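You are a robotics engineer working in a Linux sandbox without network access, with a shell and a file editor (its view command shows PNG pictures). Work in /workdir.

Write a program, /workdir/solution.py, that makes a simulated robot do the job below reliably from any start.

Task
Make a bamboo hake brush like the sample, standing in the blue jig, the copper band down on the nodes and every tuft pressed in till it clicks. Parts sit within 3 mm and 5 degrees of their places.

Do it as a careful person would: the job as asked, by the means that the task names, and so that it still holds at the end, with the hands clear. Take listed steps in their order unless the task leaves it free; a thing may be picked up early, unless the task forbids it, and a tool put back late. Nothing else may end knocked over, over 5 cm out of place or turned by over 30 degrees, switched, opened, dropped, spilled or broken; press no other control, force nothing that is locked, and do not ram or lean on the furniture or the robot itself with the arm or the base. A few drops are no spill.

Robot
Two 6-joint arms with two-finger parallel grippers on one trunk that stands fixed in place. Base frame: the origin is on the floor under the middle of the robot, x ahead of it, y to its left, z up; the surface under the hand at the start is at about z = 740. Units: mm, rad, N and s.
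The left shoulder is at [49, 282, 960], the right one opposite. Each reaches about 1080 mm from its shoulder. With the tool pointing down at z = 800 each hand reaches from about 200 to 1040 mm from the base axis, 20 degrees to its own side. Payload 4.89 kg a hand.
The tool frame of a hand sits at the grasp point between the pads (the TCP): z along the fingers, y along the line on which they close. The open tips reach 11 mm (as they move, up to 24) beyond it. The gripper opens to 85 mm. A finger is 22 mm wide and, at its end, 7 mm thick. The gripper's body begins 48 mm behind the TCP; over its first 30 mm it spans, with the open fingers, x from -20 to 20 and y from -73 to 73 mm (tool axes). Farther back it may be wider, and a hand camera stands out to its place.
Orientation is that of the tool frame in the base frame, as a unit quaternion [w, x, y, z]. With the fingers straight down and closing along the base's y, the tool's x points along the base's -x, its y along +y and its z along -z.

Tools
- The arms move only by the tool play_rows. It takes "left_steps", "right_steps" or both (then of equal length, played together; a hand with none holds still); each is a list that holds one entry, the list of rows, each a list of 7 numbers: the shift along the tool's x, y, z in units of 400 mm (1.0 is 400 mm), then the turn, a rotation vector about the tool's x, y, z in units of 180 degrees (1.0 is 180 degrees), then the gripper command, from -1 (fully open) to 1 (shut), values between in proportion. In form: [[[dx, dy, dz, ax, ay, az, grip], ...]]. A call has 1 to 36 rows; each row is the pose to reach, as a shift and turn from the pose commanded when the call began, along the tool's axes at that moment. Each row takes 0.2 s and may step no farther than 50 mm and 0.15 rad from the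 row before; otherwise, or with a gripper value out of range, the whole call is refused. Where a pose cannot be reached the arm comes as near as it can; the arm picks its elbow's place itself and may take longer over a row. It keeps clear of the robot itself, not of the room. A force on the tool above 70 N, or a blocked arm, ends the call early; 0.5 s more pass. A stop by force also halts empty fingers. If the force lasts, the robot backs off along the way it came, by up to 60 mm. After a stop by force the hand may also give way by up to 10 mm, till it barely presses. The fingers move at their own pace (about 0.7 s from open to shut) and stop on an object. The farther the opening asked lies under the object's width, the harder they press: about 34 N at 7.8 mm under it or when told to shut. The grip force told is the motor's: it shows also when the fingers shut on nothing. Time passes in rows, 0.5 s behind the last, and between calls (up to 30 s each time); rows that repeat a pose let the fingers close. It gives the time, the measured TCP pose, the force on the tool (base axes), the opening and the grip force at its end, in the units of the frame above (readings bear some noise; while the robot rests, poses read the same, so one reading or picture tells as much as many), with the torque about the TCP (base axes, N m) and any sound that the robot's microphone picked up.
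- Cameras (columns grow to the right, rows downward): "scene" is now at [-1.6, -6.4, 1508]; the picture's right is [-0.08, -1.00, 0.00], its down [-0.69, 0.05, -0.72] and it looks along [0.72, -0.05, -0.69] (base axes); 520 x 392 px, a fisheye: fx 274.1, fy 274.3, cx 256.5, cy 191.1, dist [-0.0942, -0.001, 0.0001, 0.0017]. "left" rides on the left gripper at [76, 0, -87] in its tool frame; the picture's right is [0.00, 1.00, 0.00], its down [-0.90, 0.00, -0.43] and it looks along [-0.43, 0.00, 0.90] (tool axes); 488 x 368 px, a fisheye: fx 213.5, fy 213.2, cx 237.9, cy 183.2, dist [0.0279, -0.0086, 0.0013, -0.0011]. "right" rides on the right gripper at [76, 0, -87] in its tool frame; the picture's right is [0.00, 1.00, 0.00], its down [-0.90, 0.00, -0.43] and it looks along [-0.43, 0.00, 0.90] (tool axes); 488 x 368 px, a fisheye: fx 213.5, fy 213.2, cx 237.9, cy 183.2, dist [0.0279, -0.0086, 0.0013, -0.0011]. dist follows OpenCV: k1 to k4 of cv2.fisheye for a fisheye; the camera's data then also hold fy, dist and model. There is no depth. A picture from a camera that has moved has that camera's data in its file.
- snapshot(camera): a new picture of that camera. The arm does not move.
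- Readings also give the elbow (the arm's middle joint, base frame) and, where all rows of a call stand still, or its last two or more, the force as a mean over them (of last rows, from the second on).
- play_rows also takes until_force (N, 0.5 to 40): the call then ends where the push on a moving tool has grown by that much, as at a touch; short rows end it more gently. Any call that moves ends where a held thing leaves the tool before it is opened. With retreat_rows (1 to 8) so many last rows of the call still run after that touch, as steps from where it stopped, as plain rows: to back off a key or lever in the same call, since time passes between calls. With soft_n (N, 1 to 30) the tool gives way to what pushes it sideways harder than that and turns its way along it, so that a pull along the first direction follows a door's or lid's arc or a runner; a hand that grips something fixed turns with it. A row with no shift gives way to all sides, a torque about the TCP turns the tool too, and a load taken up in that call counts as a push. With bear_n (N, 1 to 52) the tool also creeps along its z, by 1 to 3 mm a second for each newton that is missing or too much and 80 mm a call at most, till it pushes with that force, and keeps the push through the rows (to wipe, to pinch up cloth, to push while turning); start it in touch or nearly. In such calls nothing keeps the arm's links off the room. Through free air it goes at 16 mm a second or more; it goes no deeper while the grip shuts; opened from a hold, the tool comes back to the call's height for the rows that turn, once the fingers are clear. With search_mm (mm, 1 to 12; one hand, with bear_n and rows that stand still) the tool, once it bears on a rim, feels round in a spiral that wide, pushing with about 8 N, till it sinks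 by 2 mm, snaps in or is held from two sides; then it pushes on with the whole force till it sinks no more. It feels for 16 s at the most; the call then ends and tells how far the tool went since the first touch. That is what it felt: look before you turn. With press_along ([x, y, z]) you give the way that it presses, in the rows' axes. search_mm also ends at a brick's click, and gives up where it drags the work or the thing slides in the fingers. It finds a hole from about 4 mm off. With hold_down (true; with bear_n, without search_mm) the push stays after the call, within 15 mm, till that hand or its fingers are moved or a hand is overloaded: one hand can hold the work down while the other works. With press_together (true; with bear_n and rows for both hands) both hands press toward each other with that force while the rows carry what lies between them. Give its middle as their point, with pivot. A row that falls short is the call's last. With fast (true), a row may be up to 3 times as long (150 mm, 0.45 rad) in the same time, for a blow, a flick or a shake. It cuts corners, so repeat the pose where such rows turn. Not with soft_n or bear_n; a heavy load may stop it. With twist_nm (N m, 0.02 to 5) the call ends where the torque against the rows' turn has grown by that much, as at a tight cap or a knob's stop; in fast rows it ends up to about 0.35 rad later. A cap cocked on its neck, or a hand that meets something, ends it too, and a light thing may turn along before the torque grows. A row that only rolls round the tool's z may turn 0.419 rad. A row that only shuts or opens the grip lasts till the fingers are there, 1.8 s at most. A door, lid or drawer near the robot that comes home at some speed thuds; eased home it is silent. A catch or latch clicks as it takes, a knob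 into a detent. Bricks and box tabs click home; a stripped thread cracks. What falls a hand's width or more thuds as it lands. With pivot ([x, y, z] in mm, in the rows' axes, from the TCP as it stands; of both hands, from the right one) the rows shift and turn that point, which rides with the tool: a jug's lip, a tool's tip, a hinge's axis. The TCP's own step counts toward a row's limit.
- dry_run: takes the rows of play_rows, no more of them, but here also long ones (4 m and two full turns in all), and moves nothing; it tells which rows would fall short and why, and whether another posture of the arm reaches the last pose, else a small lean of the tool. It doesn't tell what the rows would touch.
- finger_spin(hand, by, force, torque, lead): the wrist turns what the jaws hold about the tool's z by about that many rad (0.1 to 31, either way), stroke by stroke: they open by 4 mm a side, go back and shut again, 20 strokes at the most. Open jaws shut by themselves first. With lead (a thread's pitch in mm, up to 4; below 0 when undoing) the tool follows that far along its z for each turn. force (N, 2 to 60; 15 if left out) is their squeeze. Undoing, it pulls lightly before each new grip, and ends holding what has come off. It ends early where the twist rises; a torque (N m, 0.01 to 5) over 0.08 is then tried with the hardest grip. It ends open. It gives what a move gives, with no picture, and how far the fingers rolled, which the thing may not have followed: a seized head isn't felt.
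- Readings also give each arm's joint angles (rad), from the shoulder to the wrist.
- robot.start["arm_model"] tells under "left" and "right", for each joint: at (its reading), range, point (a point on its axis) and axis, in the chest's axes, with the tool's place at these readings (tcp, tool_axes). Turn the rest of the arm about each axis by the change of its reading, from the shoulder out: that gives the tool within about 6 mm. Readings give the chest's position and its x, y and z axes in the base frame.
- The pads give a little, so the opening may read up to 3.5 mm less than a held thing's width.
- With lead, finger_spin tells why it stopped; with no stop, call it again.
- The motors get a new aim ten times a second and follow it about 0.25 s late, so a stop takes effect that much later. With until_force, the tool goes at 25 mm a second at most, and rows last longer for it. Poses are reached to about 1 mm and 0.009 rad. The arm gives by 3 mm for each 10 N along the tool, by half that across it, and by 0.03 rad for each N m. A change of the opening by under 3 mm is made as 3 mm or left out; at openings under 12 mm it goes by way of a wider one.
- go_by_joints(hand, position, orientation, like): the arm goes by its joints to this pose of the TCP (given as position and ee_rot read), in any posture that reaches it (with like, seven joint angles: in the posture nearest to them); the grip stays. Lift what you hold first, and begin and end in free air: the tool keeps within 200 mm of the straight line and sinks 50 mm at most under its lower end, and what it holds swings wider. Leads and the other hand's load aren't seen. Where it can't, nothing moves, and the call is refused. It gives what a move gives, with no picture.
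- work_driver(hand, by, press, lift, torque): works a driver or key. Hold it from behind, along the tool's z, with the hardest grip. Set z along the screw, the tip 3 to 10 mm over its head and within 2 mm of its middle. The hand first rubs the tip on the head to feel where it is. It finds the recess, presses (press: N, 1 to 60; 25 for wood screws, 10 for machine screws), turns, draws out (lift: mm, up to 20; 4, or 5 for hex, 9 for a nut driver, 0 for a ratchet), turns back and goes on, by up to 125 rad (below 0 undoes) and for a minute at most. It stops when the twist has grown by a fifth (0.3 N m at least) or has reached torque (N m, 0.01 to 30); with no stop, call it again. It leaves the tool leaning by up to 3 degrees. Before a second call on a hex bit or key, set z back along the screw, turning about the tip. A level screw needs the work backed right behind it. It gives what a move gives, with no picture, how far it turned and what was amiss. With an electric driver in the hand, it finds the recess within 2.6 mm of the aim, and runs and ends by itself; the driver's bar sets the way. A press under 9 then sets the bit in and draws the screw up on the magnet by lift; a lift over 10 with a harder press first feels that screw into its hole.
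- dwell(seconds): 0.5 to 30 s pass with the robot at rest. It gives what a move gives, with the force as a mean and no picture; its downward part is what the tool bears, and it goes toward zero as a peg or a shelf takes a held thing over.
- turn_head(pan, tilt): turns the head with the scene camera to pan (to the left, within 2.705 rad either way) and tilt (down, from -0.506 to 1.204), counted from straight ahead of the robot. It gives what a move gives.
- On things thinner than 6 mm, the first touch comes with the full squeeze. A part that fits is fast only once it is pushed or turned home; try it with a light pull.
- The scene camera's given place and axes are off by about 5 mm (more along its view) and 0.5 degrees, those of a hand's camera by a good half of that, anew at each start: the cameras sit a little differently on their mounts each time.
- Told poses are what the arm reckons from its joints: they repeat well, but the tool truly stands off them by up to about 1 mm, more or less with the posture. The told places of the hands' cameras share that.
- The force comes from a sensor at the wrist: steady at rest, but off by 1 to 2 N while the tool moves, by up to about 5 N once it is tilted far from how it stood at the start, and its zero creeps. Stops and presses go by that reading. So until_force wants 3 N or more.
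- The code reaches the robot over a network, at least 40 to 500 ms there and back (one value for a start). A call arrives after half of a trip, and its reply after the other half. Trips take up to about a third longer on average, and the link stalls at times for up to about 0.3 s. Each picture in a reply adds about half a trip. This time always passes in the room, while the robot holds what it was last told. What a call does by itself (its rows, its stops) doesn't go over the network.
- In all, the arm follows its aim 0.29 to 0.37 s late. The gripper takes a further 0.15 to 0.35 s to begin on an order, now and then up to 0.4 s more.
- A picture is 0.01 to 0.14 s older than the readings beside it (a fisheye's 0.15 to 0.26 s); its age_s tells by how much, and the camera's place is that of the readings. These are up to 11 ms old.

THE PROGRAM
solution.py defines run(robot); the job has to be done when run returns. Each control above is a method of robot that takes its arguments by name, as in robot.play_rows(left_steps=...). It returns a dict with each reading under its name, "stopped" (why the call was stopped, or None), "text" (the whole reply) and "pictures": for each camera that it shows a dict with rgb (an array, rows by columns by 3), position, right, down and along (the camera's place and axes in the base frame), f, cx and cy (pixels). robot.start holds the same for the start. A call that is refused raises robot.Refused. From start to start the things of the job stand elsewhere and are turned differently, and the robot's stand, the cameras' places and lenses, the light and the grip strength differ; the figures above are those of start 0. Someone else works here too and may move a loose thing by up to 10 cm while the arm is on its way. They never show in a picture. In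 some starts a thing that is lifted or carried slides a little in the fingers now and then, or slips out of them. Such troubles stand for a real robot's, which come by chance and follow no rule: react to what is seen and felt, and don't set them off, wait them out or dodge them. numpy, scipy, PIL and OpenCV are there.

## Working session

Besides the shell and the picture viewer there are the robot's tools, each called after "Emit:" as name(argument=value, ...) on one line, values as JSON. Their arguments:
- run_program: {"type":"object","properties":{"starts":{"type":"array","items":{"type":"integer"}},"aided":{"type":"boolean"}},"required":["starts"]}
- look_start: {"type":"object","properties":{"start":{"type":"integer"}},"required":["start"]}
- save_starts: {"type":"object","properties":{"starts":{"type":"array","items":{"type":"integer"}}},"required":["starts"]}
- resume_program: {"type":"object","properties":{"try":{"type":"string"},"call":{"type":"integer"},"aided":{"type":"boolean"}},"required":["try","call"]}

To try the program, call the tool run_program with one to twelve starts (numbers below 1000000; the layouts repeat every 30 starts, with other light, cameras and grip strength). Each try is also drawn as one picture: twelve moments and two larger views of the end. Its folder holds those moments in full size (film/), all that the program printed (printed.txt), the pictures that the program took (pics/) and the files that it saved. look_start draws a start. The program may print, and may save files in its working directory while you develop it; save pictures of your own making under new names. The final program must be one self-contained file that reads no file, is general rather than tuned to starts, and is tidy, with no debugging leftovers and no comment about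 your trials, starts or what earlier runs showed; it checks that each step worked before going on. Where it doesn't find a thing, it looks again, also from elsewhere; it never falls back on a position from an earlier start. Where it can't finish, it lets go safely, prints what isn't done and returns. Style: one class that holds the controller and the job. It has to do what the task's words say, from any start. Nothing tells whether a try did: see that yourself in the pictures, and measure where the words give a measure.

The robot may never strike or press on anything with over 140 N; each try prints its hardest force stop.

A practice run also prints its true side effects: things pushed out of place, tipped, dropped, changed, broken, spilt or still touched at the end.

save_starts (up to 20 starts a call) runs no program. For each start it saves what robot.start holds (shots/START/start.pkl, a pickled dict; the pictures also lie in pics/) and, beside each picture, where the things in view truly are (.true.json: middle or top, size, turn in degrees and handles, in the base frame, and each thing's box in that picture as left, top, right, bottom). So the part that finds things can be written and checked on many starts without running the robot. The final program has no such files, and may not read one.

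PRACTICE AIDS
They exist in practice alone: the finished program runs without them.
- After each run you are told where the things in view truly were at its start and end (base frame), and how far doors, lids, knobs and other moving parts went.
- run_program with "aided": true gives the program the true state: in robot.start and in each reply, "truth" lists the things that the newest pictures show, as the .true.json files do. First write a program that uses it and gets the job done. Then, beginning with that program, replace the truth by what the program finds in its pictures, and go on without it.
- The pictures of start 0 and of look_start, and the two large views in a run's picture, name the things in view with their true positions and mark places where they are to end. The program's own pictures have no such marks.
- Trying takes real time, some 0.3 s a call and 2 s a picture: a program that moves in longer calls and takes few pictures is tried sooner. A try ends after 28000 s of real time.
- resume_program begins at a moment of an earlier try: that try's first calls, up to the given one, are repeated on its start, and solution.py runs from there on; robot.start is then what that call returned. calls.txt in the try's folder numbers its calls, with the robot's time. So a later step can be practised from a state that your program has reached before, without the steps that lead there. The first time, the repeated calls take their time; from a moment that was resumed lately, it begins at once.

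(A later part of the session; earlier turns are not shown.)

```bash
cd /workdir && for s in 7 10; do echo == $s; grep -v "^  *\(tuft\|pipe\|band\|bar\) \[" runs/011_start$s/printed.txt | grep -v "measure \[[0-9]*\] " | cut -c1-175 | head -105; done
```

```text
== 7
  24.5 #12 calibrated left mount [3.34 0.98 1.64] [-0.31  0.02 -0.19] board [749.52  35.23 748.8 ] 0.1908866360388454  | est-true [-0.5  0.2 -0.2] yaw -90.0 tilt 0
  62.9 #27 calibrated right mount [ 0.32  2.08 -1.22] [-0.45  0.17 -0.08] board [749.54  36.76 748.8 ] 0.19004615604576539  | est-true [-0.5  1.8 -0.2] yaw -90.0 tilt 0
  77.2 #32 stock True views [1, 5, 6, 7, 11, 12] cpu 3.2
  77.2 #32 CHOOSE tuft [ -93.72 -343.81    6.8 ] z[-1.    0.04  0.  ] y-2.3 right head -2 pitch -45 open 29.6 to [-120.  -315.    24.5] z[0. 0. 1.] y-45.0 head -45 pitch 45 cp
  88.8 #36   measure [13, 14] moved [-0.03 -0.04  0.  ] [ -93.41 -343.88    6.8 ] z[-1.    0.05  0.  ] y-2.7  | est-true [ 0.3  1.6 -0.4] yaw -94.0 tilt 88
  94.5 #38   picked True w 14.0 43.8  | est-true [ 0.2  1.  -0.4] yaw -94.0 tilt 88
  99.8 #40   held 15 px [0.93 0.84] shift [-0.01  0.15 -0.03] turn [ 0.    0.22 -0.  ] w 14.0  | est-true [-0.5  1.2  0.2] yaw -150.0 tilt 2
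 103.2 #41     touch 3 True tool [-106.14 -329.41   45.2 ] F [ 1.4  0.5 -0.7]  | est-true [-0.6  1.2 -0.4] yaw -150.0 tilt 2
 106.5 #43   let go [-120.16 -315.17   24.76] z[ 0. -0.  1.] y-45.0  | est-true [ 1.4  0.2 -0.4] yaw -150.0 tilt 1 real 167
 106.5 #43 CHOOSE bar [113.6   72.96  14.  ] z[0. 0. 1.] y117.5 left head -62 pitch -0 open 40.0 final cpu 0.0
 117.9 #48   measure [16, 17] moved [ 0.13 -0.1   0.  ] [113.37  72.11  14.  ] z[0. 0. 1.] y118.7  | est-true [-0.4  0.7 -0.2] yaw 119.0 tilt 0
 123.1 #50   picked True w 24.1 43.9  | est-true [-0.5  0.1 -0.1] yaw 119.0 tilt 1
 126.3 #52   held 18 px [0.35 1.71] shift [-0.08 -0.01 -0.05] turn [-0.   -0.02 -0.  ] w 24.1  | est-true [-0.4  0.6  0.1] yaw 90.0 tilt 0
 131.2 #53     touch 4 True tool [0.55 0.33 0.26] F [-0.8 -0.1  2. ]  | est-true [0.3 0.5 0.1] yaw 90.0 tilt 1
 134.5 #55   let go [ 0.78  0.3  28.25] z[-0.  0.  1.] y89.6  | est-true [0.3 0.5 0.1] yaw 90.0 tilt 0 real 221
 137.6 #57   remeasure 19 bar share 0.92 top [ 0.32  0.15 42.  ] moved [-0.47 -0.15  0.  ]  | est-true [-0.2  0.4 -0.2] yaw 90.0 tilt 0
 137.6 #57 CHOOSE pipe [-39. 148.  64.] z[0. 0. 1.] y90.0 left head -90 pitch -0 open 28.8 final cpu 0.2
 143.3 #61   measure [20, 21] moved [ 0.03 -0.01  0.  ] [-39.37 148.14  64.  ] z[0. 0. 1.] y90.0  | est-true [-0.3  0.2 -0.2] yaw -90.0 tilt 0
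 149.4 #63   picked True w 12.7 43.9  | est-true [-0.   0.5 -0.2] yaw -90.0 tilt 0
 152.8 #65   held 22 px [0.43 2.08] shift [-0.11 -0.42  1.1 ] turn [-0.   -0.42  0.  ] w 12.7  | est-true [-0.3 -0.5 -1. ] yaw -90.0 tilt 0
 158.5 #66     touch 4 True tool [ 0.34 -0.   -1.2 ] F [-1.  -0.4  2.2]  | est-true [ 0.2  0.4 -1.4] yaw -90.0 tilt 0
 162.0 #68   let go [  0.53 -32.87  76.8 ] z[-0.  0.  1.] y89.6  | est-true [ 0.2  0.4 -1.4] yaw -90.0 tilt 0 real 274
 162.0 #68 CHOOSE pipe [-39. 196.  64.] z[0. 0. 1.] y90.0 left head -90 pitch -0 open 28.8 final cpu 0.2
 166.9 #72   measure [23, 24] moved [ 0.23 -0.4   0.  ] [-39.26 196.31  64.  ] z[0. 0. 1.] y90.0  | est-true [-0.4  0.4 -0.2] yaw -90.0 tilt 0
 173.0 #74   picked True w 12.7 43.6  | est-true [-0.4  0.6 -0.1] yaw -90.0 tilt 0
 176.5 #76   held 25 px [0.44 1.52] shift [-0.03 -0.15 -0.01] turn [ 0.   -0.01 -0.  ] w 12.7  | est-true [-0.5  0.7 -0.5] yaw -90.0 tilt 0
 182.0 #77     touch 4 True tool [ 0.04 -0.02  0.22] F [-0.4 -0.5  2.4]  | est-true [-0.2  0.5  0. ] yaw -90.0 tilt 0
 185.5 #79   let go [  0.25 -16.72  78.21] z[-0. -0.  1.] y89.6  | est-true [-0.2  0.5  0. ] yaw -90.0 tilt 0 real 320
 185.5 #79 CHOOSE pipe [-39. 244.  64.] z[0. 0. 1.] y90.0 left head -90 pitch -0 open 28.8 final cpu 0.1
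 190.6 #83   measure [26, 27] moved [ 0.14 -0.02  0.  ] [-38.97 243.81  64.  ] z[0. 0. 1.] y90.0  | est-true [-0.3 -0.1 -0.2] yaw -90.0 tilt 0
 196.6 #85   picked True w 12.7 43.7  | est-true [-0.   0.1 -0.2] yaw -90.0 tilt 0
 200.3 #87   held 28 px [0.31 1.49] shift [-0.   -0.13 -0.02] turn [0.   0.02 0.  ] w 12.7  | est-true [-0.4 -0.1  0. ] yaw -90.0 tilt 0
 205.8 #88     touch 4 True tool [ 0.59  0.23 -0.28] F [-0.7 -0.9  2.7]  | est-true [ 0.3 -0.7 -0.5] yaw -90.0 tilt 0
 209.1 #90   let go [ 0.82  0.11 77.72] z[-0.   -0.01  1.  ] y89.6  | est-true [-0.7 -0.7 -0.5] yaw -90.0 tilt 0 real 366
 209.1 #90 CHOOSE pipe [-40. 292.  64.] z[0. 0. 1.] y90.0 left head -90 pitch -0 open 28.8 final cpu 0.1
 214.1 #94   measure [29, 30] moved [ 0.02 -0.08  0.  ] [-38.66 292.02  64.  ] z[0. 0. 1.] y90.0  | est-true [-0.1  0.1 -0.2] yaw -90.0 tilt 0
 219.8 #96   picked True w 12.7 43.7  | est-true [-0.1  0.4 -0.1] yaw -90.0 tilt 0
 223.6 #98   held 31 px [0.29 0.8 ] shift [-0.01 -0.15 -0.03] turn [0.   0.02 0.  ] w 12.7  | est-true [-0.4 -0.4  0. ] yaw -90.0 tilt 0
 229.1 #99     touch 4 True tool [-0.19 -0.26  0.13] F [ 0.2 -0.4  3.1]  | est-true [-0.5  0.4 -0.1] yaw -90.0 tilt 0
 232.4 #101   let go [ 0.06 16.21 78.13] z[-0.   -0.01  1.  ] y89.6  | est-true [-0.5  0.4 -0.1] yaw -90.0 tilt 0 real 410
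 232.4 #101 CHOOSE pipe [-40. 340.  64.] z[0. 0. 1.] y90.0 left head -90 pitch -0 open 28.8 final cpu 0.0
 237.7 #105   measure [32, 33] moved [-0.   -0.02  0.  ] [-38.63 339.89  64.  ] z[0. 0. 1.] y90.0  | est-true [-0.2 -0.  -0.2] yaw -90.0 tilt 0
 243.7 #107   picked True w 12.7 44.0  | est-true [ 0.7  0.2 -0.2] yaw -90.0 tilt 0
 247.5 #109   held 34 px [0.53 3.21] shift [ 0.05 -0.53  1.45] turn [-0.   -0.72  0.  ] w 12.7  | est-true [-0.4 -0.  -1.5] yaw -90.0 tilt 0
 253.3 #110     touch 4 True tool [ 0.36 -0.1  -1.45] F [-0.6  0.2  3.1]  | est-true [ 0.1 -0.  -1.7] yaw -90.0 tilt 0
 256.6 #112   let go [ 0.64 33.74 76.55] z[-0.    0.01  1.  ] y89.6  | est-true [ 0.1 -0.  -1.7] yaw -90.0 tilt 0 real 454
 258.7 #114   remeasure 35 pipe share 0.79 top [  0.24 -32.24 138.  ] moved [-0.29  0.63 -0.  ]  | est-true [ 0.  -0.3 -0.2] yaw -90.0 tilt 0
 258.7 #114   remeasure 35 pipe share 0.87 top [ -0.02 -16.61 138.  ] moved [-0.27  0.11 -0.  ]  | est-true [-0.3 -0.4 -0.2] yaw -90.0 tilt 0
 258.7 #114   remeasure 35 pipe share 0.88 top [  0.28   1.11 138.  ] moved [-0.54  1.   -0.  ]  | est-true [ 0.1 -0.2 -0.2] yaw -90.0 tilt 0
 258.7 #114   remeasure 35 pipe share 0.82 top [ -0.34  16.99 138.  ] moved [-0.41  0.77 -0.  ]  | est-true [-0.7 -0.2 -0.2] yaw -90.0 tilt 0
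 258.7 #114   remeasure 35 pipe share 0.54 top [  0.43  33.88 138.  ] moved [-0.21  0.13 -0.  ]  | est-true [-0.1  0.  -0.2] yaw -90.0 tilt 0
 258.7 #114 CHOOSE band [ 105.69 -125.6     7.5 ] z[0. 0. 1.] y-159.9 right head 20 pitch -0 open 39.0 final cpu 0.0
 270.7 #119   measure [36, 37] moved [-0.03 -0.09  0.  ] [ 104.68 -126.37    7.5 ] z[0. 0. 1.] y-159.7  | est-true [-0.4  1.7  0.3] yaw -160.0 tilt 0
 275.8 #121   picked True w 22.8 43.7  | est-true [-0.4  0.6 -0.6] yaw -159.0 tilt 0
 280.7 #123   held 38 px [0.85 0.17] shift [-0.03  0.06 -0.01] turn [ 0.   -0.03 -0.  ] w 22.8  | est-true [-0.6  0.7  0.3] yaw -90.0 tilt 0
 287.0 #124     touch 4 True tool [-0.39  0.11  0.41] F [1.  0.2 1.2]  | est-true [-0.6  1.2 -0.3] yaw -90.0 tilt 0
 290.3 #126   let go [-0.1   0.49 96.91] z[0. 0. 1.] y-90.0  | est-true [-0.6  1.2 -0.3] yaw -90.0 tilt 0 real 514
 290.3 #126 CHOOSE tuft [ -40.  -148.    31.5] z[0. 0. 1.] y90.0 right head 90 pitch -0 open 29.5 final cpu 0.2
 296.5 #130   measure [39, 40] moved [-0.  -0.1  0. ] [ -40.34 -148.15   31.5 ] z[0. 0. 1.] y90.0  | est-true [-0.3  1.5  0.3] yaw -90.0 tilt 0
 302.1 #132   picked True w 13.7 44.2  | est-true [-0.   1.4 -0.7] yaw -90.0 tilt 1
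 306.0 #134   held 41 px [0.12 1.92] shift [0.11 0.05 0.08] turn [ 0.    0.04 -0.  ] w 13.7  | est-true [-0.7  1.  -0.7] yaw -90.0 tilt 1
 306.0 #134   remeasure 41 pipe share 0.49 top [ -0.08  33.94 138.  ] moved [-0.51  0.06 -0.  ]  | est-true [-0.3  1.6 -0.2] yaw -90.0 tilt 0
 310.8 #135     touch 4 True tool [ 0.78 -0.32  0.92] F [0.7 0.4 0.8]  | est-true [-0.8  1.4 -0.8] yaw -90.0 tilt 1
 310.8 #136     ['heard: snap']
 313.5 #136     touch 16.2 True tool [ 0.98 -0.42 -0.28] F [1.1 0.9 1.6]  | est-true [-0.3  1.3  0. ] yaw -90.0 tilt 0
 316.9 #138   let go [  1.22  33.57 153.22] z[-0.  0.  1.] y90.0  | est-true [ 0.7  1.3 -1. ] yaw -90.0 tilt 0 real 572
 316.9 #138 CHOOSE tuft [ -40.  -196.    31.5] z[0. 0. 1.] y90.0 right head 90 pitch -0 open 29.5 final cpu 0.1
 322.3 #142   measure [42, 43] moved [-0.19 -0.16  0.  ] [ -40.76 -196.32   31.5 ] z[0. 0. 1.] y90.0  | est-true [-0.6  1.3  0.3] yaw -90.0 tilt 0
 328.0 #144   picked True w 13.3 44.3  | est-true [-0.5  1.2 -0.6] yaw -90.0 tilt 0
 332.1 #146   held 44 px [0.85 0.85] shift [-0.05  0.12  0.03] turn [ 0.   -0.27 -0.  ] w 13.3  | est-true [-1.1  0.6 -0. ] yaw -90.0 tilt 0
 332.1 #146   remeasure 44 pipe share 0.67 top [ -0.47  16.8  138.  ] moved [-0.13 -0.18  0.  ]  | est-true [-0.7  1.3 -0.2] yaw -90.0 tilt 0
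 337.1 #147     touch 4 True tool [-0.51  0.04  1.17] F [0.3 0.2 1.2]  | est-true [-0.5  0.5 -0.5] yaw -90.0 tilt 0
 337.1 #148     ['heard: snap']
 339.6 #148     touch 15.8 True tool [-0.31  0.24 -0.23] F [0.2 0.2 2.4]  | est-true [-1.1  0.7  0.1] yaw -90.0 tilt 0
 342.9 #150   let go [ -0.6   16.96 153.27] z[-0. -0.  1.] y89.9  | est-true [-1.1  1.7 -0.9] yaw -90.0 tilt 0 real 629
 342.9 #150 CHOOSE tuft [-120.16 -315.17   24.5 ] z[0. 0. 1.] y-45.0 right head 90 pitch -0 open 29.5 final cpu 0.1
 350.5 #154   measure [45, 46] moved [-0.11 -0.09  0.  ] [-121.15 -314.92   24.5 ] z[0. 0. 1.] y-45.0  | est-true [-0.6  0.4  0.3] yaw -150.0 tilt 0
 356.4 #156   picked True w 13.3 44.3  | est-true [-0.4  0.5  0.3] yaw -150.0 tilt 0
 361.1 #158   held 47 px [5.91 8.12] shift [ 1.33 -0.13 -2.8 ] turn [ 0.   12.33 -0.  ] w 13.3  | est-true [-0.7 -0.1  2.7] yaw -150.0 tilt 0
 364.5 #160   held 48 px [6.01 8.92] shift [-1.55  0.01  3.45] turn [  0.   -12.86   0.  ] w 13.3  | est-true [-0.1  0.9 -0.2] yaw -151.0 tilt 12
 368.0 #162   held 49 px [4.46 5.71] shift [ 1.13  0.08 -1.99] turn [-0.    8.74 -0.  ] w 13.3  | est-true [-0.6 -0.   1.3] yaw -150.0 tilt 1
 368.0 #162   remeasure 49 pipe share 0.69 top [ -0.51   0.98 137.99] moved [-0.8  -0.13 -0.  ]  | est-true [-0.3  1.3 -0.2] yaw -89.0 tilt 0
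 371.9 #163     touch 4 True tool [ 0.36 -0.05 10.52] F [ 1.4 -0.2  1. ]  | est-true [-0.6  0.4  1.5] yaw -150.0 tilt 1
 374.4 #164     touch 4 True tool [-0.44 -1.14 10.62] F [1.3 0.6 0.5]  | est-true [-0.4  0.3  1.6] yaw -150.0 tilt 1
 377.0 #165     touch 4 True tool [ 0.07  1.75 10.72] F [ 1.8  -0.01  0.5 ]  | est-true [-0.9  0.2  1.7] yaw -150.0 tilt 1
 379.5 #166     touch 4 True tool [-1.64 -0.84 10.52] F [0.8 0.9 0.1]  | est-true [-0.6 -0.4  1.5] yaw -150.0 tilt 1
 382.0 #167     touch 4 True tool [ 1.26  0.35 10.62] F [ 0.7 -0.  -0.1]  | est-true [-0.7 -0.2  1.6] yaw -150.0 tilt 1
 384.5 #168     touch 4 True tool [ 0.05 -2.45 10.62] F [0.6 0.1 0.8]  | est-true [-0.9 -0.   1.6] yaw -150.0 tilt 1
 387.2 #169     touch 4 True tool [ 0.17  3.35 10.52] F [ 1.2 -0.3  1.7]  | est-true [-0.8  0.8  1.5] yaw -150.0 tilt 1
 390.0 #170     touch 4 True tool [-1.25 -1.84 10.62] F [1.5 0.3 1.1]  | est-true [-0.2  0.6  1.6] yaw -150.0 tilt 1
 392.6 #171     touch 4 True tool [ 0.96  1.45 10.52] F [0.7 0.2 0.9]  | est-true [-1.  -0.1  1.5] yaw -150.0 tilt 1
 395.1 #172     touch 4 True tool [ 1.05 -1.55 10.52] F [0.6 0.5 0.8]  | est-true [-0.9 -0.1  1.5] yaw -150.0 tilt 1
 397.7 #173     touch 4 True tool [-1.14  1.16 10.62] F [ 1.2 -0.1  0.8]  | est-true [-1.1 -0.4  1.6] yaw -150.0 tilt 1
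 401.5 #174     touch 4 True tool [ 0.45 -3.55  3.12] F [1.4 0.4 0.4]  | est-true [-0.5 -0.1  1.1] yaw -150.0 tilt 1
 401.5 #175     ['heard: snap']
 404.3 #175     touch 16.6 True tool [ 0.45 -3.85  1.52] F [ 1.3 -0.6  1.8]  | est-true [-0.5  0.5  1.5] yaw -150.0 tilt 1
 407.8 #177   let go [  0.     0.77 154.75] z[0.   0.15 0.99] y-44.7  | est-true [-0.5  0.5  0.5] yaw -150.0 tilt 0 real 784
 407.8 #177 CHOOSE tuft [ -54.18 -381.53   24.5 ] z[0. 0. 1.] y90.0 right head 90 pitch -0 open 29.5 final cpu 0.1
 413.9 #181   measure [50, 51] moved [ 0.01 -0.74  0.  ] [ -54.18 -382.44   24.5 ] z[0. 0. 1.] y90.0  | est-true [-0.4  1.1  0.3] yaw 89.0 tilt 0
 419.7 #183   picked True w 13.7 44.0  | est-true [-0.7  1.1 -0.7] yaw 89.0 tilt 1
 424.6 #185   held 52 px [ 3.25 16.62] shift [ 0.91 -0.44 -8.  ] turn [-0.   15.02 -0.  ] w 13.7  | est-true [-0.6 -0.3  8. ] yaw 88.0 tilt 1
 428.1 #187   held 53 px [7.78 1.15] shift [ 1.87 -0.6   1.11] turn [ 0.   10.41 -0.  ] w 13.3  | est-true [-0.2 -4.1  6.1] yaw 88.0 tilt 15
 431.4 #189   held 54 px [3.15 3.89] shift [0.84 0.22 2.44] turn [-0.    1.13  0.  ] w 13.3  | est-true [-0.2 -3.8  2.3] yaw 88.0 tilt 26
 431.4 #189   remeasure 54 pipe share 0.58 top [ -0.33 -16.39 138.  ] moved [-0.3   0.22 -0.  ]  | est-true [-0.4  1.2 -0.2] yaw -90.0 tilt 0
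 435.7 #190     touch 4 True tool [-0.13 -0.93  4.92] F [ 2.4  -0.61 -0.4 ]  | est-true [ 0.3 -4.2  2.2] yaw 88.0 tilt 25
== 10
  24.0 #12 calibrated left mount [0.38 0.65 1.45] [-0.21  0.34  0.13] board [649.53 -14.7  748.5 ] -0.2226330201518831  | est-true [-0.5  0.3 -0.5] yaw -90.0 tilt 0
  61.4 #27 calibrated right mount [-1.99 -1.73  1.97] [-0.55  0.2   0.08] board [649.95 -14.58 748.5 ] -0.3644397594557075  | est-true [-0.1  0.4 -0.5] yaw -90.0 tilt 0
  75.5 #32 stock True views [1, 5, 6, 7, 11, 12] cpu 3.7
  75.5 #32 CHOOSE bar [148.09 -57.53  14.  ] z[0. 0. 1.] y115.0 right head -65 pitch -0 open 40.0 final cpu 0.0
  86.7 #36   measure [13, 14] moved [-0.09 -0.1   0.  ] [148.36 -56.12  14.  ] z[0. 0. 1.] y114.1  | est-true [-0.   0.4 -0.5] yaw 114.0 tilt 0
  92.0 #38   picked True w 24.0 39.9  | est-true [-0.5  0.7 -0.2] yaw 113.0 tilt 0
  95.2 #40   held 15 px [0.27 0.35] shift [ 0.02 -0.09  0.04] turn [-0.    0.04 -0.  ] w 24.0  | est-true [-0.5  0.3 -0.5] yaw 89.0 tilt 0
  99.7 #41     touch 4 True tool [0.05 0.07 0.46] F [0.5 0.2 1. ]  | est-true [ 0.   0.5 -0. ] yaw 89.0 tilt 0
 103.2 #43   let go [ 0.08  0.06 28.46] z[ 0. -0.  1.] y90.0  | est-true [ 0.   0.5 -0. ] yaw 89.0 tilt 0 real 174
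 106.3 #45   remeasure 16 bar share 0.84 top [ 0.07 -0.18 42.  ] moved [-0.01 -0.24  0.  ]  | est-true [ 0.   0.2 -0.5] yaw 89.0 tilt 0
 106.3 #45 CHOOSE pipe [-40. 148.  64.] z[0. 0. 1.] y90.0 left head -90 pitch -0 open 28.8 final cpu 0.2
 117.6 #50   measure [17, 18] moved [-0.24  0.17  0.  ] [-40.92 147.3   64.  ] z[0. 0. 1.] y90.0  | est-true [-0.8 -0.2 -0.5] yaw -90.0 tilt 0
 123.1 #52   picked True w 12.8 39.9  | est-true [-0.6 -0.4 -0.5] yaw -90.0 tilt 0
 126.3 #54   held 19 px [0.83 1.81] shift [ 0.02 -0.12 -0.01] turn [0.   0.04 0.  ] w 12.8  | est-true [-0.  -0.2 -0.5] yaw -90.0 tilt 0
 131.8 #55     touch 4 True tool [ 0.22  0.37 -0.19] F [ 0.9 -0.8  0.9]  | est-true [-0.5 -0.6 -0.7] yaw -90.0 tilt 0
 135.1 #57   let go [  0.07 -32.87  77.81] z[-0.  0.  1.] y90.1  | est-true [-0.5 -0.6 -0.7] yaw -90.0 tilt 0 real 230
 135.1 #57 CHOOSE pipe [-39. 195.  64.] z[0. 0. 1.] y90.0 left head -90 pitch -0 open 28.8 final cpu 0.1
 140.0 #61   measure [20, 21] moved [-0.11 -0.32  0.  ] [-41.01 195.27  64.  ] z[0. 0. 1.] y90.0  | est-true [-0.7 -0.3 -0.5] yaw -90.0 tilt 0
 145.7 #63   picked True w 12.8 39.5  | est-true [-0.1 -0.3 -0.4] yaw -90.0 tilt 0
 149.2 #65   held 22 px [0.53 1.34] shift [ 0.01 -0.04 -0.01] turn [0.   0.03 0.  ] w 12.8  | est-true [-0.2  0.1 -0.8] yaw -90.0 tilt 0
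 154.5 #66     touch 4 True tool [ 0.63  0.03 -0.09] F [ 1.5  -0.39  0.8 ]  | est-true [ 0.1 -0.3 -0.6] yaw -90.0 tilt 0
 157.7 #68   let go [  0.6  -16.61  77.91] z[-0.  0.  1.] y90.1  | est-true [ 0.1 -0.3 -0.6] yaw -90.0 tilt 0 real 275
 157.7 #68 CHOOSE pipe [-41. 244.  64.] z[0. 0. 1.] y90.0 left head -90 pitch -0 open 28.8 final cpu 0.1
 162.7 #72   measure [23, 24] moved [-0.12 -0.06  0.  ] [-41.33 242.96  64.  ] z[0. 0. 1.] y90.0  | est-true [-0.9 -0.6 -0.5] yaw -90.0 tilt 0
 168.8 #74   picked True w 12.8 40.1  | est-true [-0.5 -0.6 -0.5] yaw -90.0 tilt 0
 172.4 #76   held 25 px [0.59 1.19] shift [ 0.01 -0.18 -0.02] turn [0.   0.03 0.  ] w 12.8  | est-true [-0.9 -0.8 -0.6] yaw -90.0 tilt 0
 177.7 #77     touch 4 True tool [0.42 0.12 0.02] F [ 1.  -0.3  0.7]  | est-true [ 0.  -0.6 -0.5] yaw -90.0 tilt 0
 180.9 #79   let go [ 0.49  0.08 78.02] z[-0.  0.  1.] y90.1  | est-true [ 0.  -0.6 -0.5] yaw -90.0 tilt 0 real 322
 180.9 #79 CHOOSE pipe [-40. 292.  64.] z[0. 0. 1.] y90.0 left head -90 pitch -0 open 28.8 final cpu 0.1
 185.9 #83   measure [26, 27] moved [-0.18  0.08  0.  ] [-41.62 290.9   64.  ] z[0. 0. 1.] y90.0  | est-true [-1.  -0.6 -0.5] yaw -90.0 tilt 0
 191.6 #85   picked True w 12.8 40.1  | est-true [-0.2 -0.8 -0.5] yaw -90.0 tilt 0
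 195.2 #87   held 28 px [0.54 0.99] shift [ 0.02 -0.01 -0.01] turn [0.   0.03 0.  ] w 12.8  | est-true [-0.5 -0.2 -0.7] yaw -90.0 tilt 0
 200.8 #88     touch 4 True tool [ 0.51 -0.34 -0.09] F [ 0.8 -1.   2.1]  | est-true [-0.7 -0.5 -0.6] yaw -90.0 tilt 0
 204.1 #90   let go [ 0.69 16.22 77.91] z[-0.  0.  1.] y90.1  | est-true [-0.7 -0.5 -0.6] yaw -90.0 tilt 0 real 366
 204.1 #90 CHOOSE pipe [-40. 340.  64.] z[0. 0. 1.] y90.0 left head -90 pitch -0 open 28.8 final cpu 0.0
 209.3 #94   measure [29, 30] moved [-0.28  0.2   0.  ] [-41.51 338.99  64.  ] z[0. 0. 1.] y90.0  | est-true [-0.7 -0.6 -0.5] yaw -90.0 tilt 0
 215.2 #96   picked True w 12.8 39.5  | est-true [-0.4 -0.7 -0.4] yaw -90.0 tilt 0
 219.1 #98   held 31 px [0.89 0.86] shift [ 0.01 -0.17 -0.02] turn [0.   0.03 0.  ] w 12.8  | est-true [-0.2 -0.6 -0.6] yaw -90.0 tilt 0
 224.5 #99     touch 4 True tool [0.18 0.04 0.32] F [0.5 0.  1.6]  | est-true [ 0.1 -0.5 -0.2] yaw -90.0 tilt 0
 227.8 #101   let go [ 0.47 33.2  78.32] z[-0.  0.  1.] y90.1  | est-true [ 0.1 -0.5 -0.2] yaw -90.0 tilt 0 real 410
 229.9 #103   remeasure 32 pipe share 0.77 top [  0.01 -32.86 138.  ] moved [-0.06  0.01 -0.  ]  | est-true [-0.6 -0.6 -0.5] yaw -90.0 tilt 0
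 229.9 #103   remeasure 32 pipe share 0.94 top [  0.43 -16.67 138.  ] moved [-0.17 -0.06 -0.  ]  | est-true [-1.  -0.3 -0.5] yaw -90.0 tilt 0
 229.9 #103   remeasure 32 pipe share 0.92 top [  0.33   0.44 138.  ] moved [-0.16  0.36 -0.  ]  | est-true [-1.1 -0.4 -0.5] yaw -90.0 tilt 0
 229.9 #103   remeasure 32 pipe share 0.87 top [  0.53  16.91 138.  ] moved [-0.16  0.69 -0.  ]  | est-true [-0.8 -0.1 -0.5] yaw -90.0 tilt 0
 229.9 #103   remeasure 32 pipe share 0.53 top [  0.48  33.26 138.  ] moved [ 0.01  0.06 -0.  ]  | est-true [ 0.1 -0.5 -0.5] yaw -90.0 tilt 0
 229.9 #103 CHOOSE band [131.64  76.35   7.5 ] z[0. 0. 1.] y-156.4 left head -156 pitch -0 open 39.0 final cpu 0.0
 238.3 #107   measure [33, 34] moved [-0.13  0.17  0.  ] [129.91  76.23   7.5 ] z[0. 0. 1.] y-156.8  | est-true [-1.3  0.   0. ] yaw 23.0 tilt 0
 243.4 #109   picked True w 22.8 39.7  | est-true [-1.4  0.1 -1.1] yaw 23.0 tilt 0
 248.0 #111   held 35 px [0.71 0.75] shift [ 0.01 -0.23  0.01] turn [ 0.  0. -0.] w 22.8  | est-true [-0.8 -1.3 -0.9] yaw 89.0 tilt 0
 254.3 #112     touch 4 True tool [ 0.29 -0.35 -0.01] F [ 1.6  -0.29  1.8 ]  | est-true [-0.8 -0.9 -1. ] yaw 89.0 tilt 0
 257.5 #114   let go [ 0.71 -0.23 96.49] z[0. 0. 1.] y-90.3  | est-true [-0.8 -0.9 -1. ] yaw 89.0 tilt 0 real 463
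 257.5 #114 CHOOSE tuft [-73.51 -80.6   24.5 ] z[0. 0. 1.] y90.0 right head 90 pitch -0 open 29.5 final cpu 0.2
 270.4 #119   measure [36, 37] moved [ 0.61 -0.19  0.  ] [-72.9  -81.61  24.5 ] z[0. 0. 1.] y90.0  | est-true [0.5 0.3 0. ] yaw 166.0 tilt 0
 275.9 #121   picked True w 14.0 40.4  | est-true [ 0.2  0.2 -1. ] yaw 166.0 tilt 0
 279.4 #123   held 38 px [0.87 1.63] shift [ 0.   -0.24  0.02] turn [-0.   -0.03  0.  ] w 14.0  | est-true [0.  0.  0.2] yaw 166.0 tilt 0
 279.4 #123   remeasure 38 pipe share 0.53 top [  1.64  33.84 138.  ] moved [ 1.16  0.57 -0.  ]  | est-true [ 0.2 -0.1 -0.5] yaw -90.0 tilt 0
 284.1 #124     touch 4 True tool [ 0.73 -0.13  1.18] F [0.3 0.1 1.6]  | est-true [ 0.6  0.1 -0.8] yaw 166.0 tilt 0
 284.1 #125     ['heard: snap']
 286.8 #125     touch 15.4 True tool [ 0.73  0.07 -0.12] F [0.2 0.  2.2]  | est-true [ 0.6  0.4 -0.1] yaw 166.0 tilt 1
 290.1 #127   let go [  2.44  33.97 153.38] z[ 0.01 -0.    1.  ] y90.2  | est-true [ 0.6  0.4 -1.1] yaw 166.0 tilt 0 real 526
 290.1 #127 CHOOSE tuft [ -39.  -244.    31.5] z[0. 0. 1.] y90.0 right head 90 pitch -0 open 29.5 final cpu 0.2
 295.8 #131   measure [39, 40] moved [ 0.38 -0.2   0.  ] [ -38.08 -244.15   31.5 ] z[0. 0. 1.] y90.0  | est-true [0.3 0.5 0. ] yaw -90.0 tilt 0
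 301.3 #133   picked True w 13.6 39.6  | est-true [ 0.6  0.5 -1.1] yaw -90.0 tilt 2
 305.6 #135   held 41 px [0.8  1.95] shift [0.05 0.08 0.06] turn [-0.   -0.08 -0.  ] w 13.6  | est-true [0.4 0.8 0.3] yaw -90.0 tilt 1
 305.6 #135   remeasure 41 pipe share 0.74 top [  1.6   17.66 137.99] moved [ 1.07  0.75 -0.  ]  | est-true [ 0.2  0.4 -0.5] yaw -90.0 tilt 0
 310.6 #136     touch 4 True tool [-0.55 -0.05  0.94] F [ 0.3 -0.1  2.1]  | est-true [ 0.2  0.  -1.1] yaw -90.0 tilt 1
 310.6 #137     ['heard: snap']
 313.0 #137     touch 14.9 True tool [ 0.05  0.26 -0.26] F [ 0.1 -0.3  2.2]  | est-true [-0.   0.4 -0.3] yaw -90.0 tilt 1
 316.2 #139   let go [  1.93  17.96 153.24] z[-0. -0.  1.] y90.2  | est-true [ 1.   0.4 -1.3] yaw -90.0 tilt 0 real 583
 316.2 #139 CHOOSE tuft [ -74.65 -313.94   24.5 ] z[0. 0. 1.] y90.0 right head 90 pitch -0 open 29.5 final cpu 0.1
 322.1 #143   measure [42, 43] moved [ 0.07 -0.79  0.  ] [ -73.72 -314.48   24.5 ] z[0. 0. 1.] y90.0  | est-true [0.2 0.4 0. ] yaw -75.0 tilt 0
 327.7 #145   picked True w 14.0 39.0  | est-true [-0.2  0.4 -0.9] yaw -75.0 tilt 1
 332.3 #147   held 44 px [0.98 7.78] shift [ 0.44 -0.15 -3.81] turn [-0.   6.1 -0. ] w 14.0  | est-true [ 0.5 -0.1  3.6] yaw -75.0 tilt 1
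 335.4 #149   held 45 px [0.53 3.94] shift [ 0.34 -0.28  1.58] turn [ 0.   -2.45 -0.  ] w 14.0  | est-true [ 0.3 -0.6  2.6] yaw -75.0 tilt 6
 338.6 #151   held 46 px [0.25 0.32] shift [ 0.04 -0.05  0.02] turn [0.   0.03 0.  ] w 14.0  | est-true [ 0.9 -0.8  2.1] yaw -75.0 tilt 3
 338.6 #151   remeasure 46 pipe share 0.68 top [  1.52   0.9  138.  ] moved [ 1.19  0.45 -0.  ]  | est-true [-0.  -0.1 -0.5] yaw -90.0 tilt 0
 342.3 #152     touch 4 True tool [ 0.11  0.33 10.98] F [ 0.4 -0.1  2.2]  | est-true [ 0.8 -0.2  2. ] yaw -75.0 tilt 3
 345.7 #153     touch 4 True tool [ 0.12 -1.97  3.58] F [0.9  0.11 1.6 ]  | est-true [ 0.8 -0.5  1.6] yaw -75.0 tilt 3
 345.7 #154     ['heard: snap']
 348.0 #154     touch 15.4 True tool [ 0.42 -1.96  1.98] F [ 0.1 -0.2  1.4]  | est-true [ 0.1 -0.5  2. ] yaw -75.0 tilt 2
 351.3 #156   let go [  2.14  -0.95 155.48] z[0.   0.01 1.  ] y90.2  | est-true [ 1.1 -0.5  1. ] yaw -75.0 tilt 1 real 662
 351.3 #156 CHOOSE tuft [ -75.86 -373.26   24.5 ] z[0. 0. 1.] y90.0 right head 90 pitch -0 open 29.5 final cpu 0.1
 357.4 #160   measure [47, 48] moved [ 0.39 -0.35  0.  ] [ -74.08 -372.73   24.5 ] z[0. 0. 1.] y90.0  | est-true [0.5 0.2 0. ] yaw -115.0 tilt 0
 363.1 #162   picked True w 13.2 39.8  | est-true [-0.1  0.1 -1. ] yaw -115.0 tilt 0
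 367.7 #164   held 49 px [ 6.95 10.96] shift [ 1.91 -0.58 -4.41] turn [ 0.   15.51  0.  ] w 13.2  | est-true [ 0.2 -2.   4.1] yaw -115.0 tilt 0
 371.3 #166   held 50 px [8.89 1.95] shift [ 2.69 -0.09 -0.95] turn [ 0.   14.19  0.  ] w 13.2  | est-true [ 0.7 -5.8  4.2] yaw -116.0 tilt 16
 374.8 #168   held 51 px [2.73 1.2 ] shift [ 0.46 -0.54  0.58] turn [-0.    4.39  0.  ] w 13.2  | est-true [ 0.7 -6.4  1.3] yaw -118.0 tilt 30
 374.8 #168   remeasure 51 pipe share 0.61 top [  1.4  -15.75 138.  ] moved [ 0.97  0.92 -0.  ]  | est-true [-0.2  0.2 -0.5] yaw -90.0 tilt 0
 377.4 #169     touch 4 True tool [-0.64 -4.68 20.57] F [ 0.9  -0.49  0.8 ]  | est-true [ 0.7 -7.   1.5] yaw -117.0 tilt 31
 379.8 #170     touch 4 True tool [ 0.74 -1.47 21.47] F [ 1.11 -0.99  2.1 ]  | est-true [ 1.1 -6.8  1.4] yaw -117.0 tilt 31
 382.0 #171     touch 4 True tool [-0.98  1.32 22.37] F [ 1.   -0.69  2.  ]  | est-true [ 0.4 -7.   1.3] yaw -117.0 tilt 31
 388.0 #172     touch 4 True tool [-0.67  0.52 -4.33] F [ 0.8  -0.19  1.6 ]  | est-true [ 0.8 -6.8  1.6] yaw -117.0 tilt 31
 390.2 #173     touch 15.4 True tool [-0.17  0.02 -4.83] F [ 0.9  -0.09  1.5 ]  | est-true [ 1.2 -7.2  1.1] yaw -117.0 tilt 31
 393.7 #174     touch 23.5 False tool [  0.13  -0.48 -13.13] F [-0.2 -0.1 22.6]  | est-true [ 0.8 -6.5  0.9] yaw -117.0 tilt 31
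 397.7 #175     touch 4 True tool [ 0.93  0.43 -4.63] F [ 1.   -0.59  2.3 ]  | est-true [ 1.3 -6.8  1.3] yaw -117.0 tilt 31
 400.0 #176     touch 14.7 True tool [ 1.13 -0.07 -4.93] F [ 0.9  -0.49  2.6 ]  | est-true [ 1.5 -6.2  1.1] yaw -117.0 tilt 31
 402.8 #177     touch 22.4 True tool [ 1.13 -0.47 -5.33] F [ 1.2  -0.59  3.  ]  | est-true [ 1.6 -6.5  0.7] yaw -116.0 tilt 31
 407.9 #178     touch 4 False tool [-0.76 -1.78 -9.13] F [ 0.8  -0.09  1.  ]  | est-true [ 1.6 -7.   0.8] yaw -117.0 tilt 31
 410.7 #179     touch 16.0 True tool [  0.34  -1.98 -12.23] F [ 0.7 -0.1  3. ]  | est-true [ 0.8 -7.1  0.8] yaw -116.0 tilt 31
 413.6 #180     touch 22.0 True tool [ -0.06  -2.18 -12.43] F [ 0.8  -0.49  3.5 ]  | est-true [ 1.6 -6.4  0.5] yaw -116.0 tilt 31
 418.6 #181     touch 4 True tool [-0.98  1.72 -4.53] F [ 0.5 -0.7  2.1]  | est-true [ 1.5 -6.5  1.4] yaw -116.0 tilt 31
 420.9 #182     touch 14.9 True tool [ 0.32  1.32 -4.83] F [ 1.3  -0.39  2.7 ]  | est-true [ 0.9 -6.9  1.1] yaw -116.0 tilt 31
 423.0 #183     touch 22.3 True tool [ 0.92  1.13 -5.03] F [ 1.01 -0.89  3.6 ]  | est-true [ 1.6 -6.8  1. ] yaw -116.0 tilt 32
 428.0 #184     touch 4 True tool [-1.46 -1.39 -5.13] F [1.   0.41 1.8 ]  | est-true [ 1.2 -6.3  0.9] yaw -116.0 tilt 32
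 430.7 #185     touch 15.2 True tool [-1.46 -1.49 -8.53] F [0.8  0.01 2.8 ]  | est-true [ 1.2 -6.3  1.6] yaw -115.0 tilt 32
```

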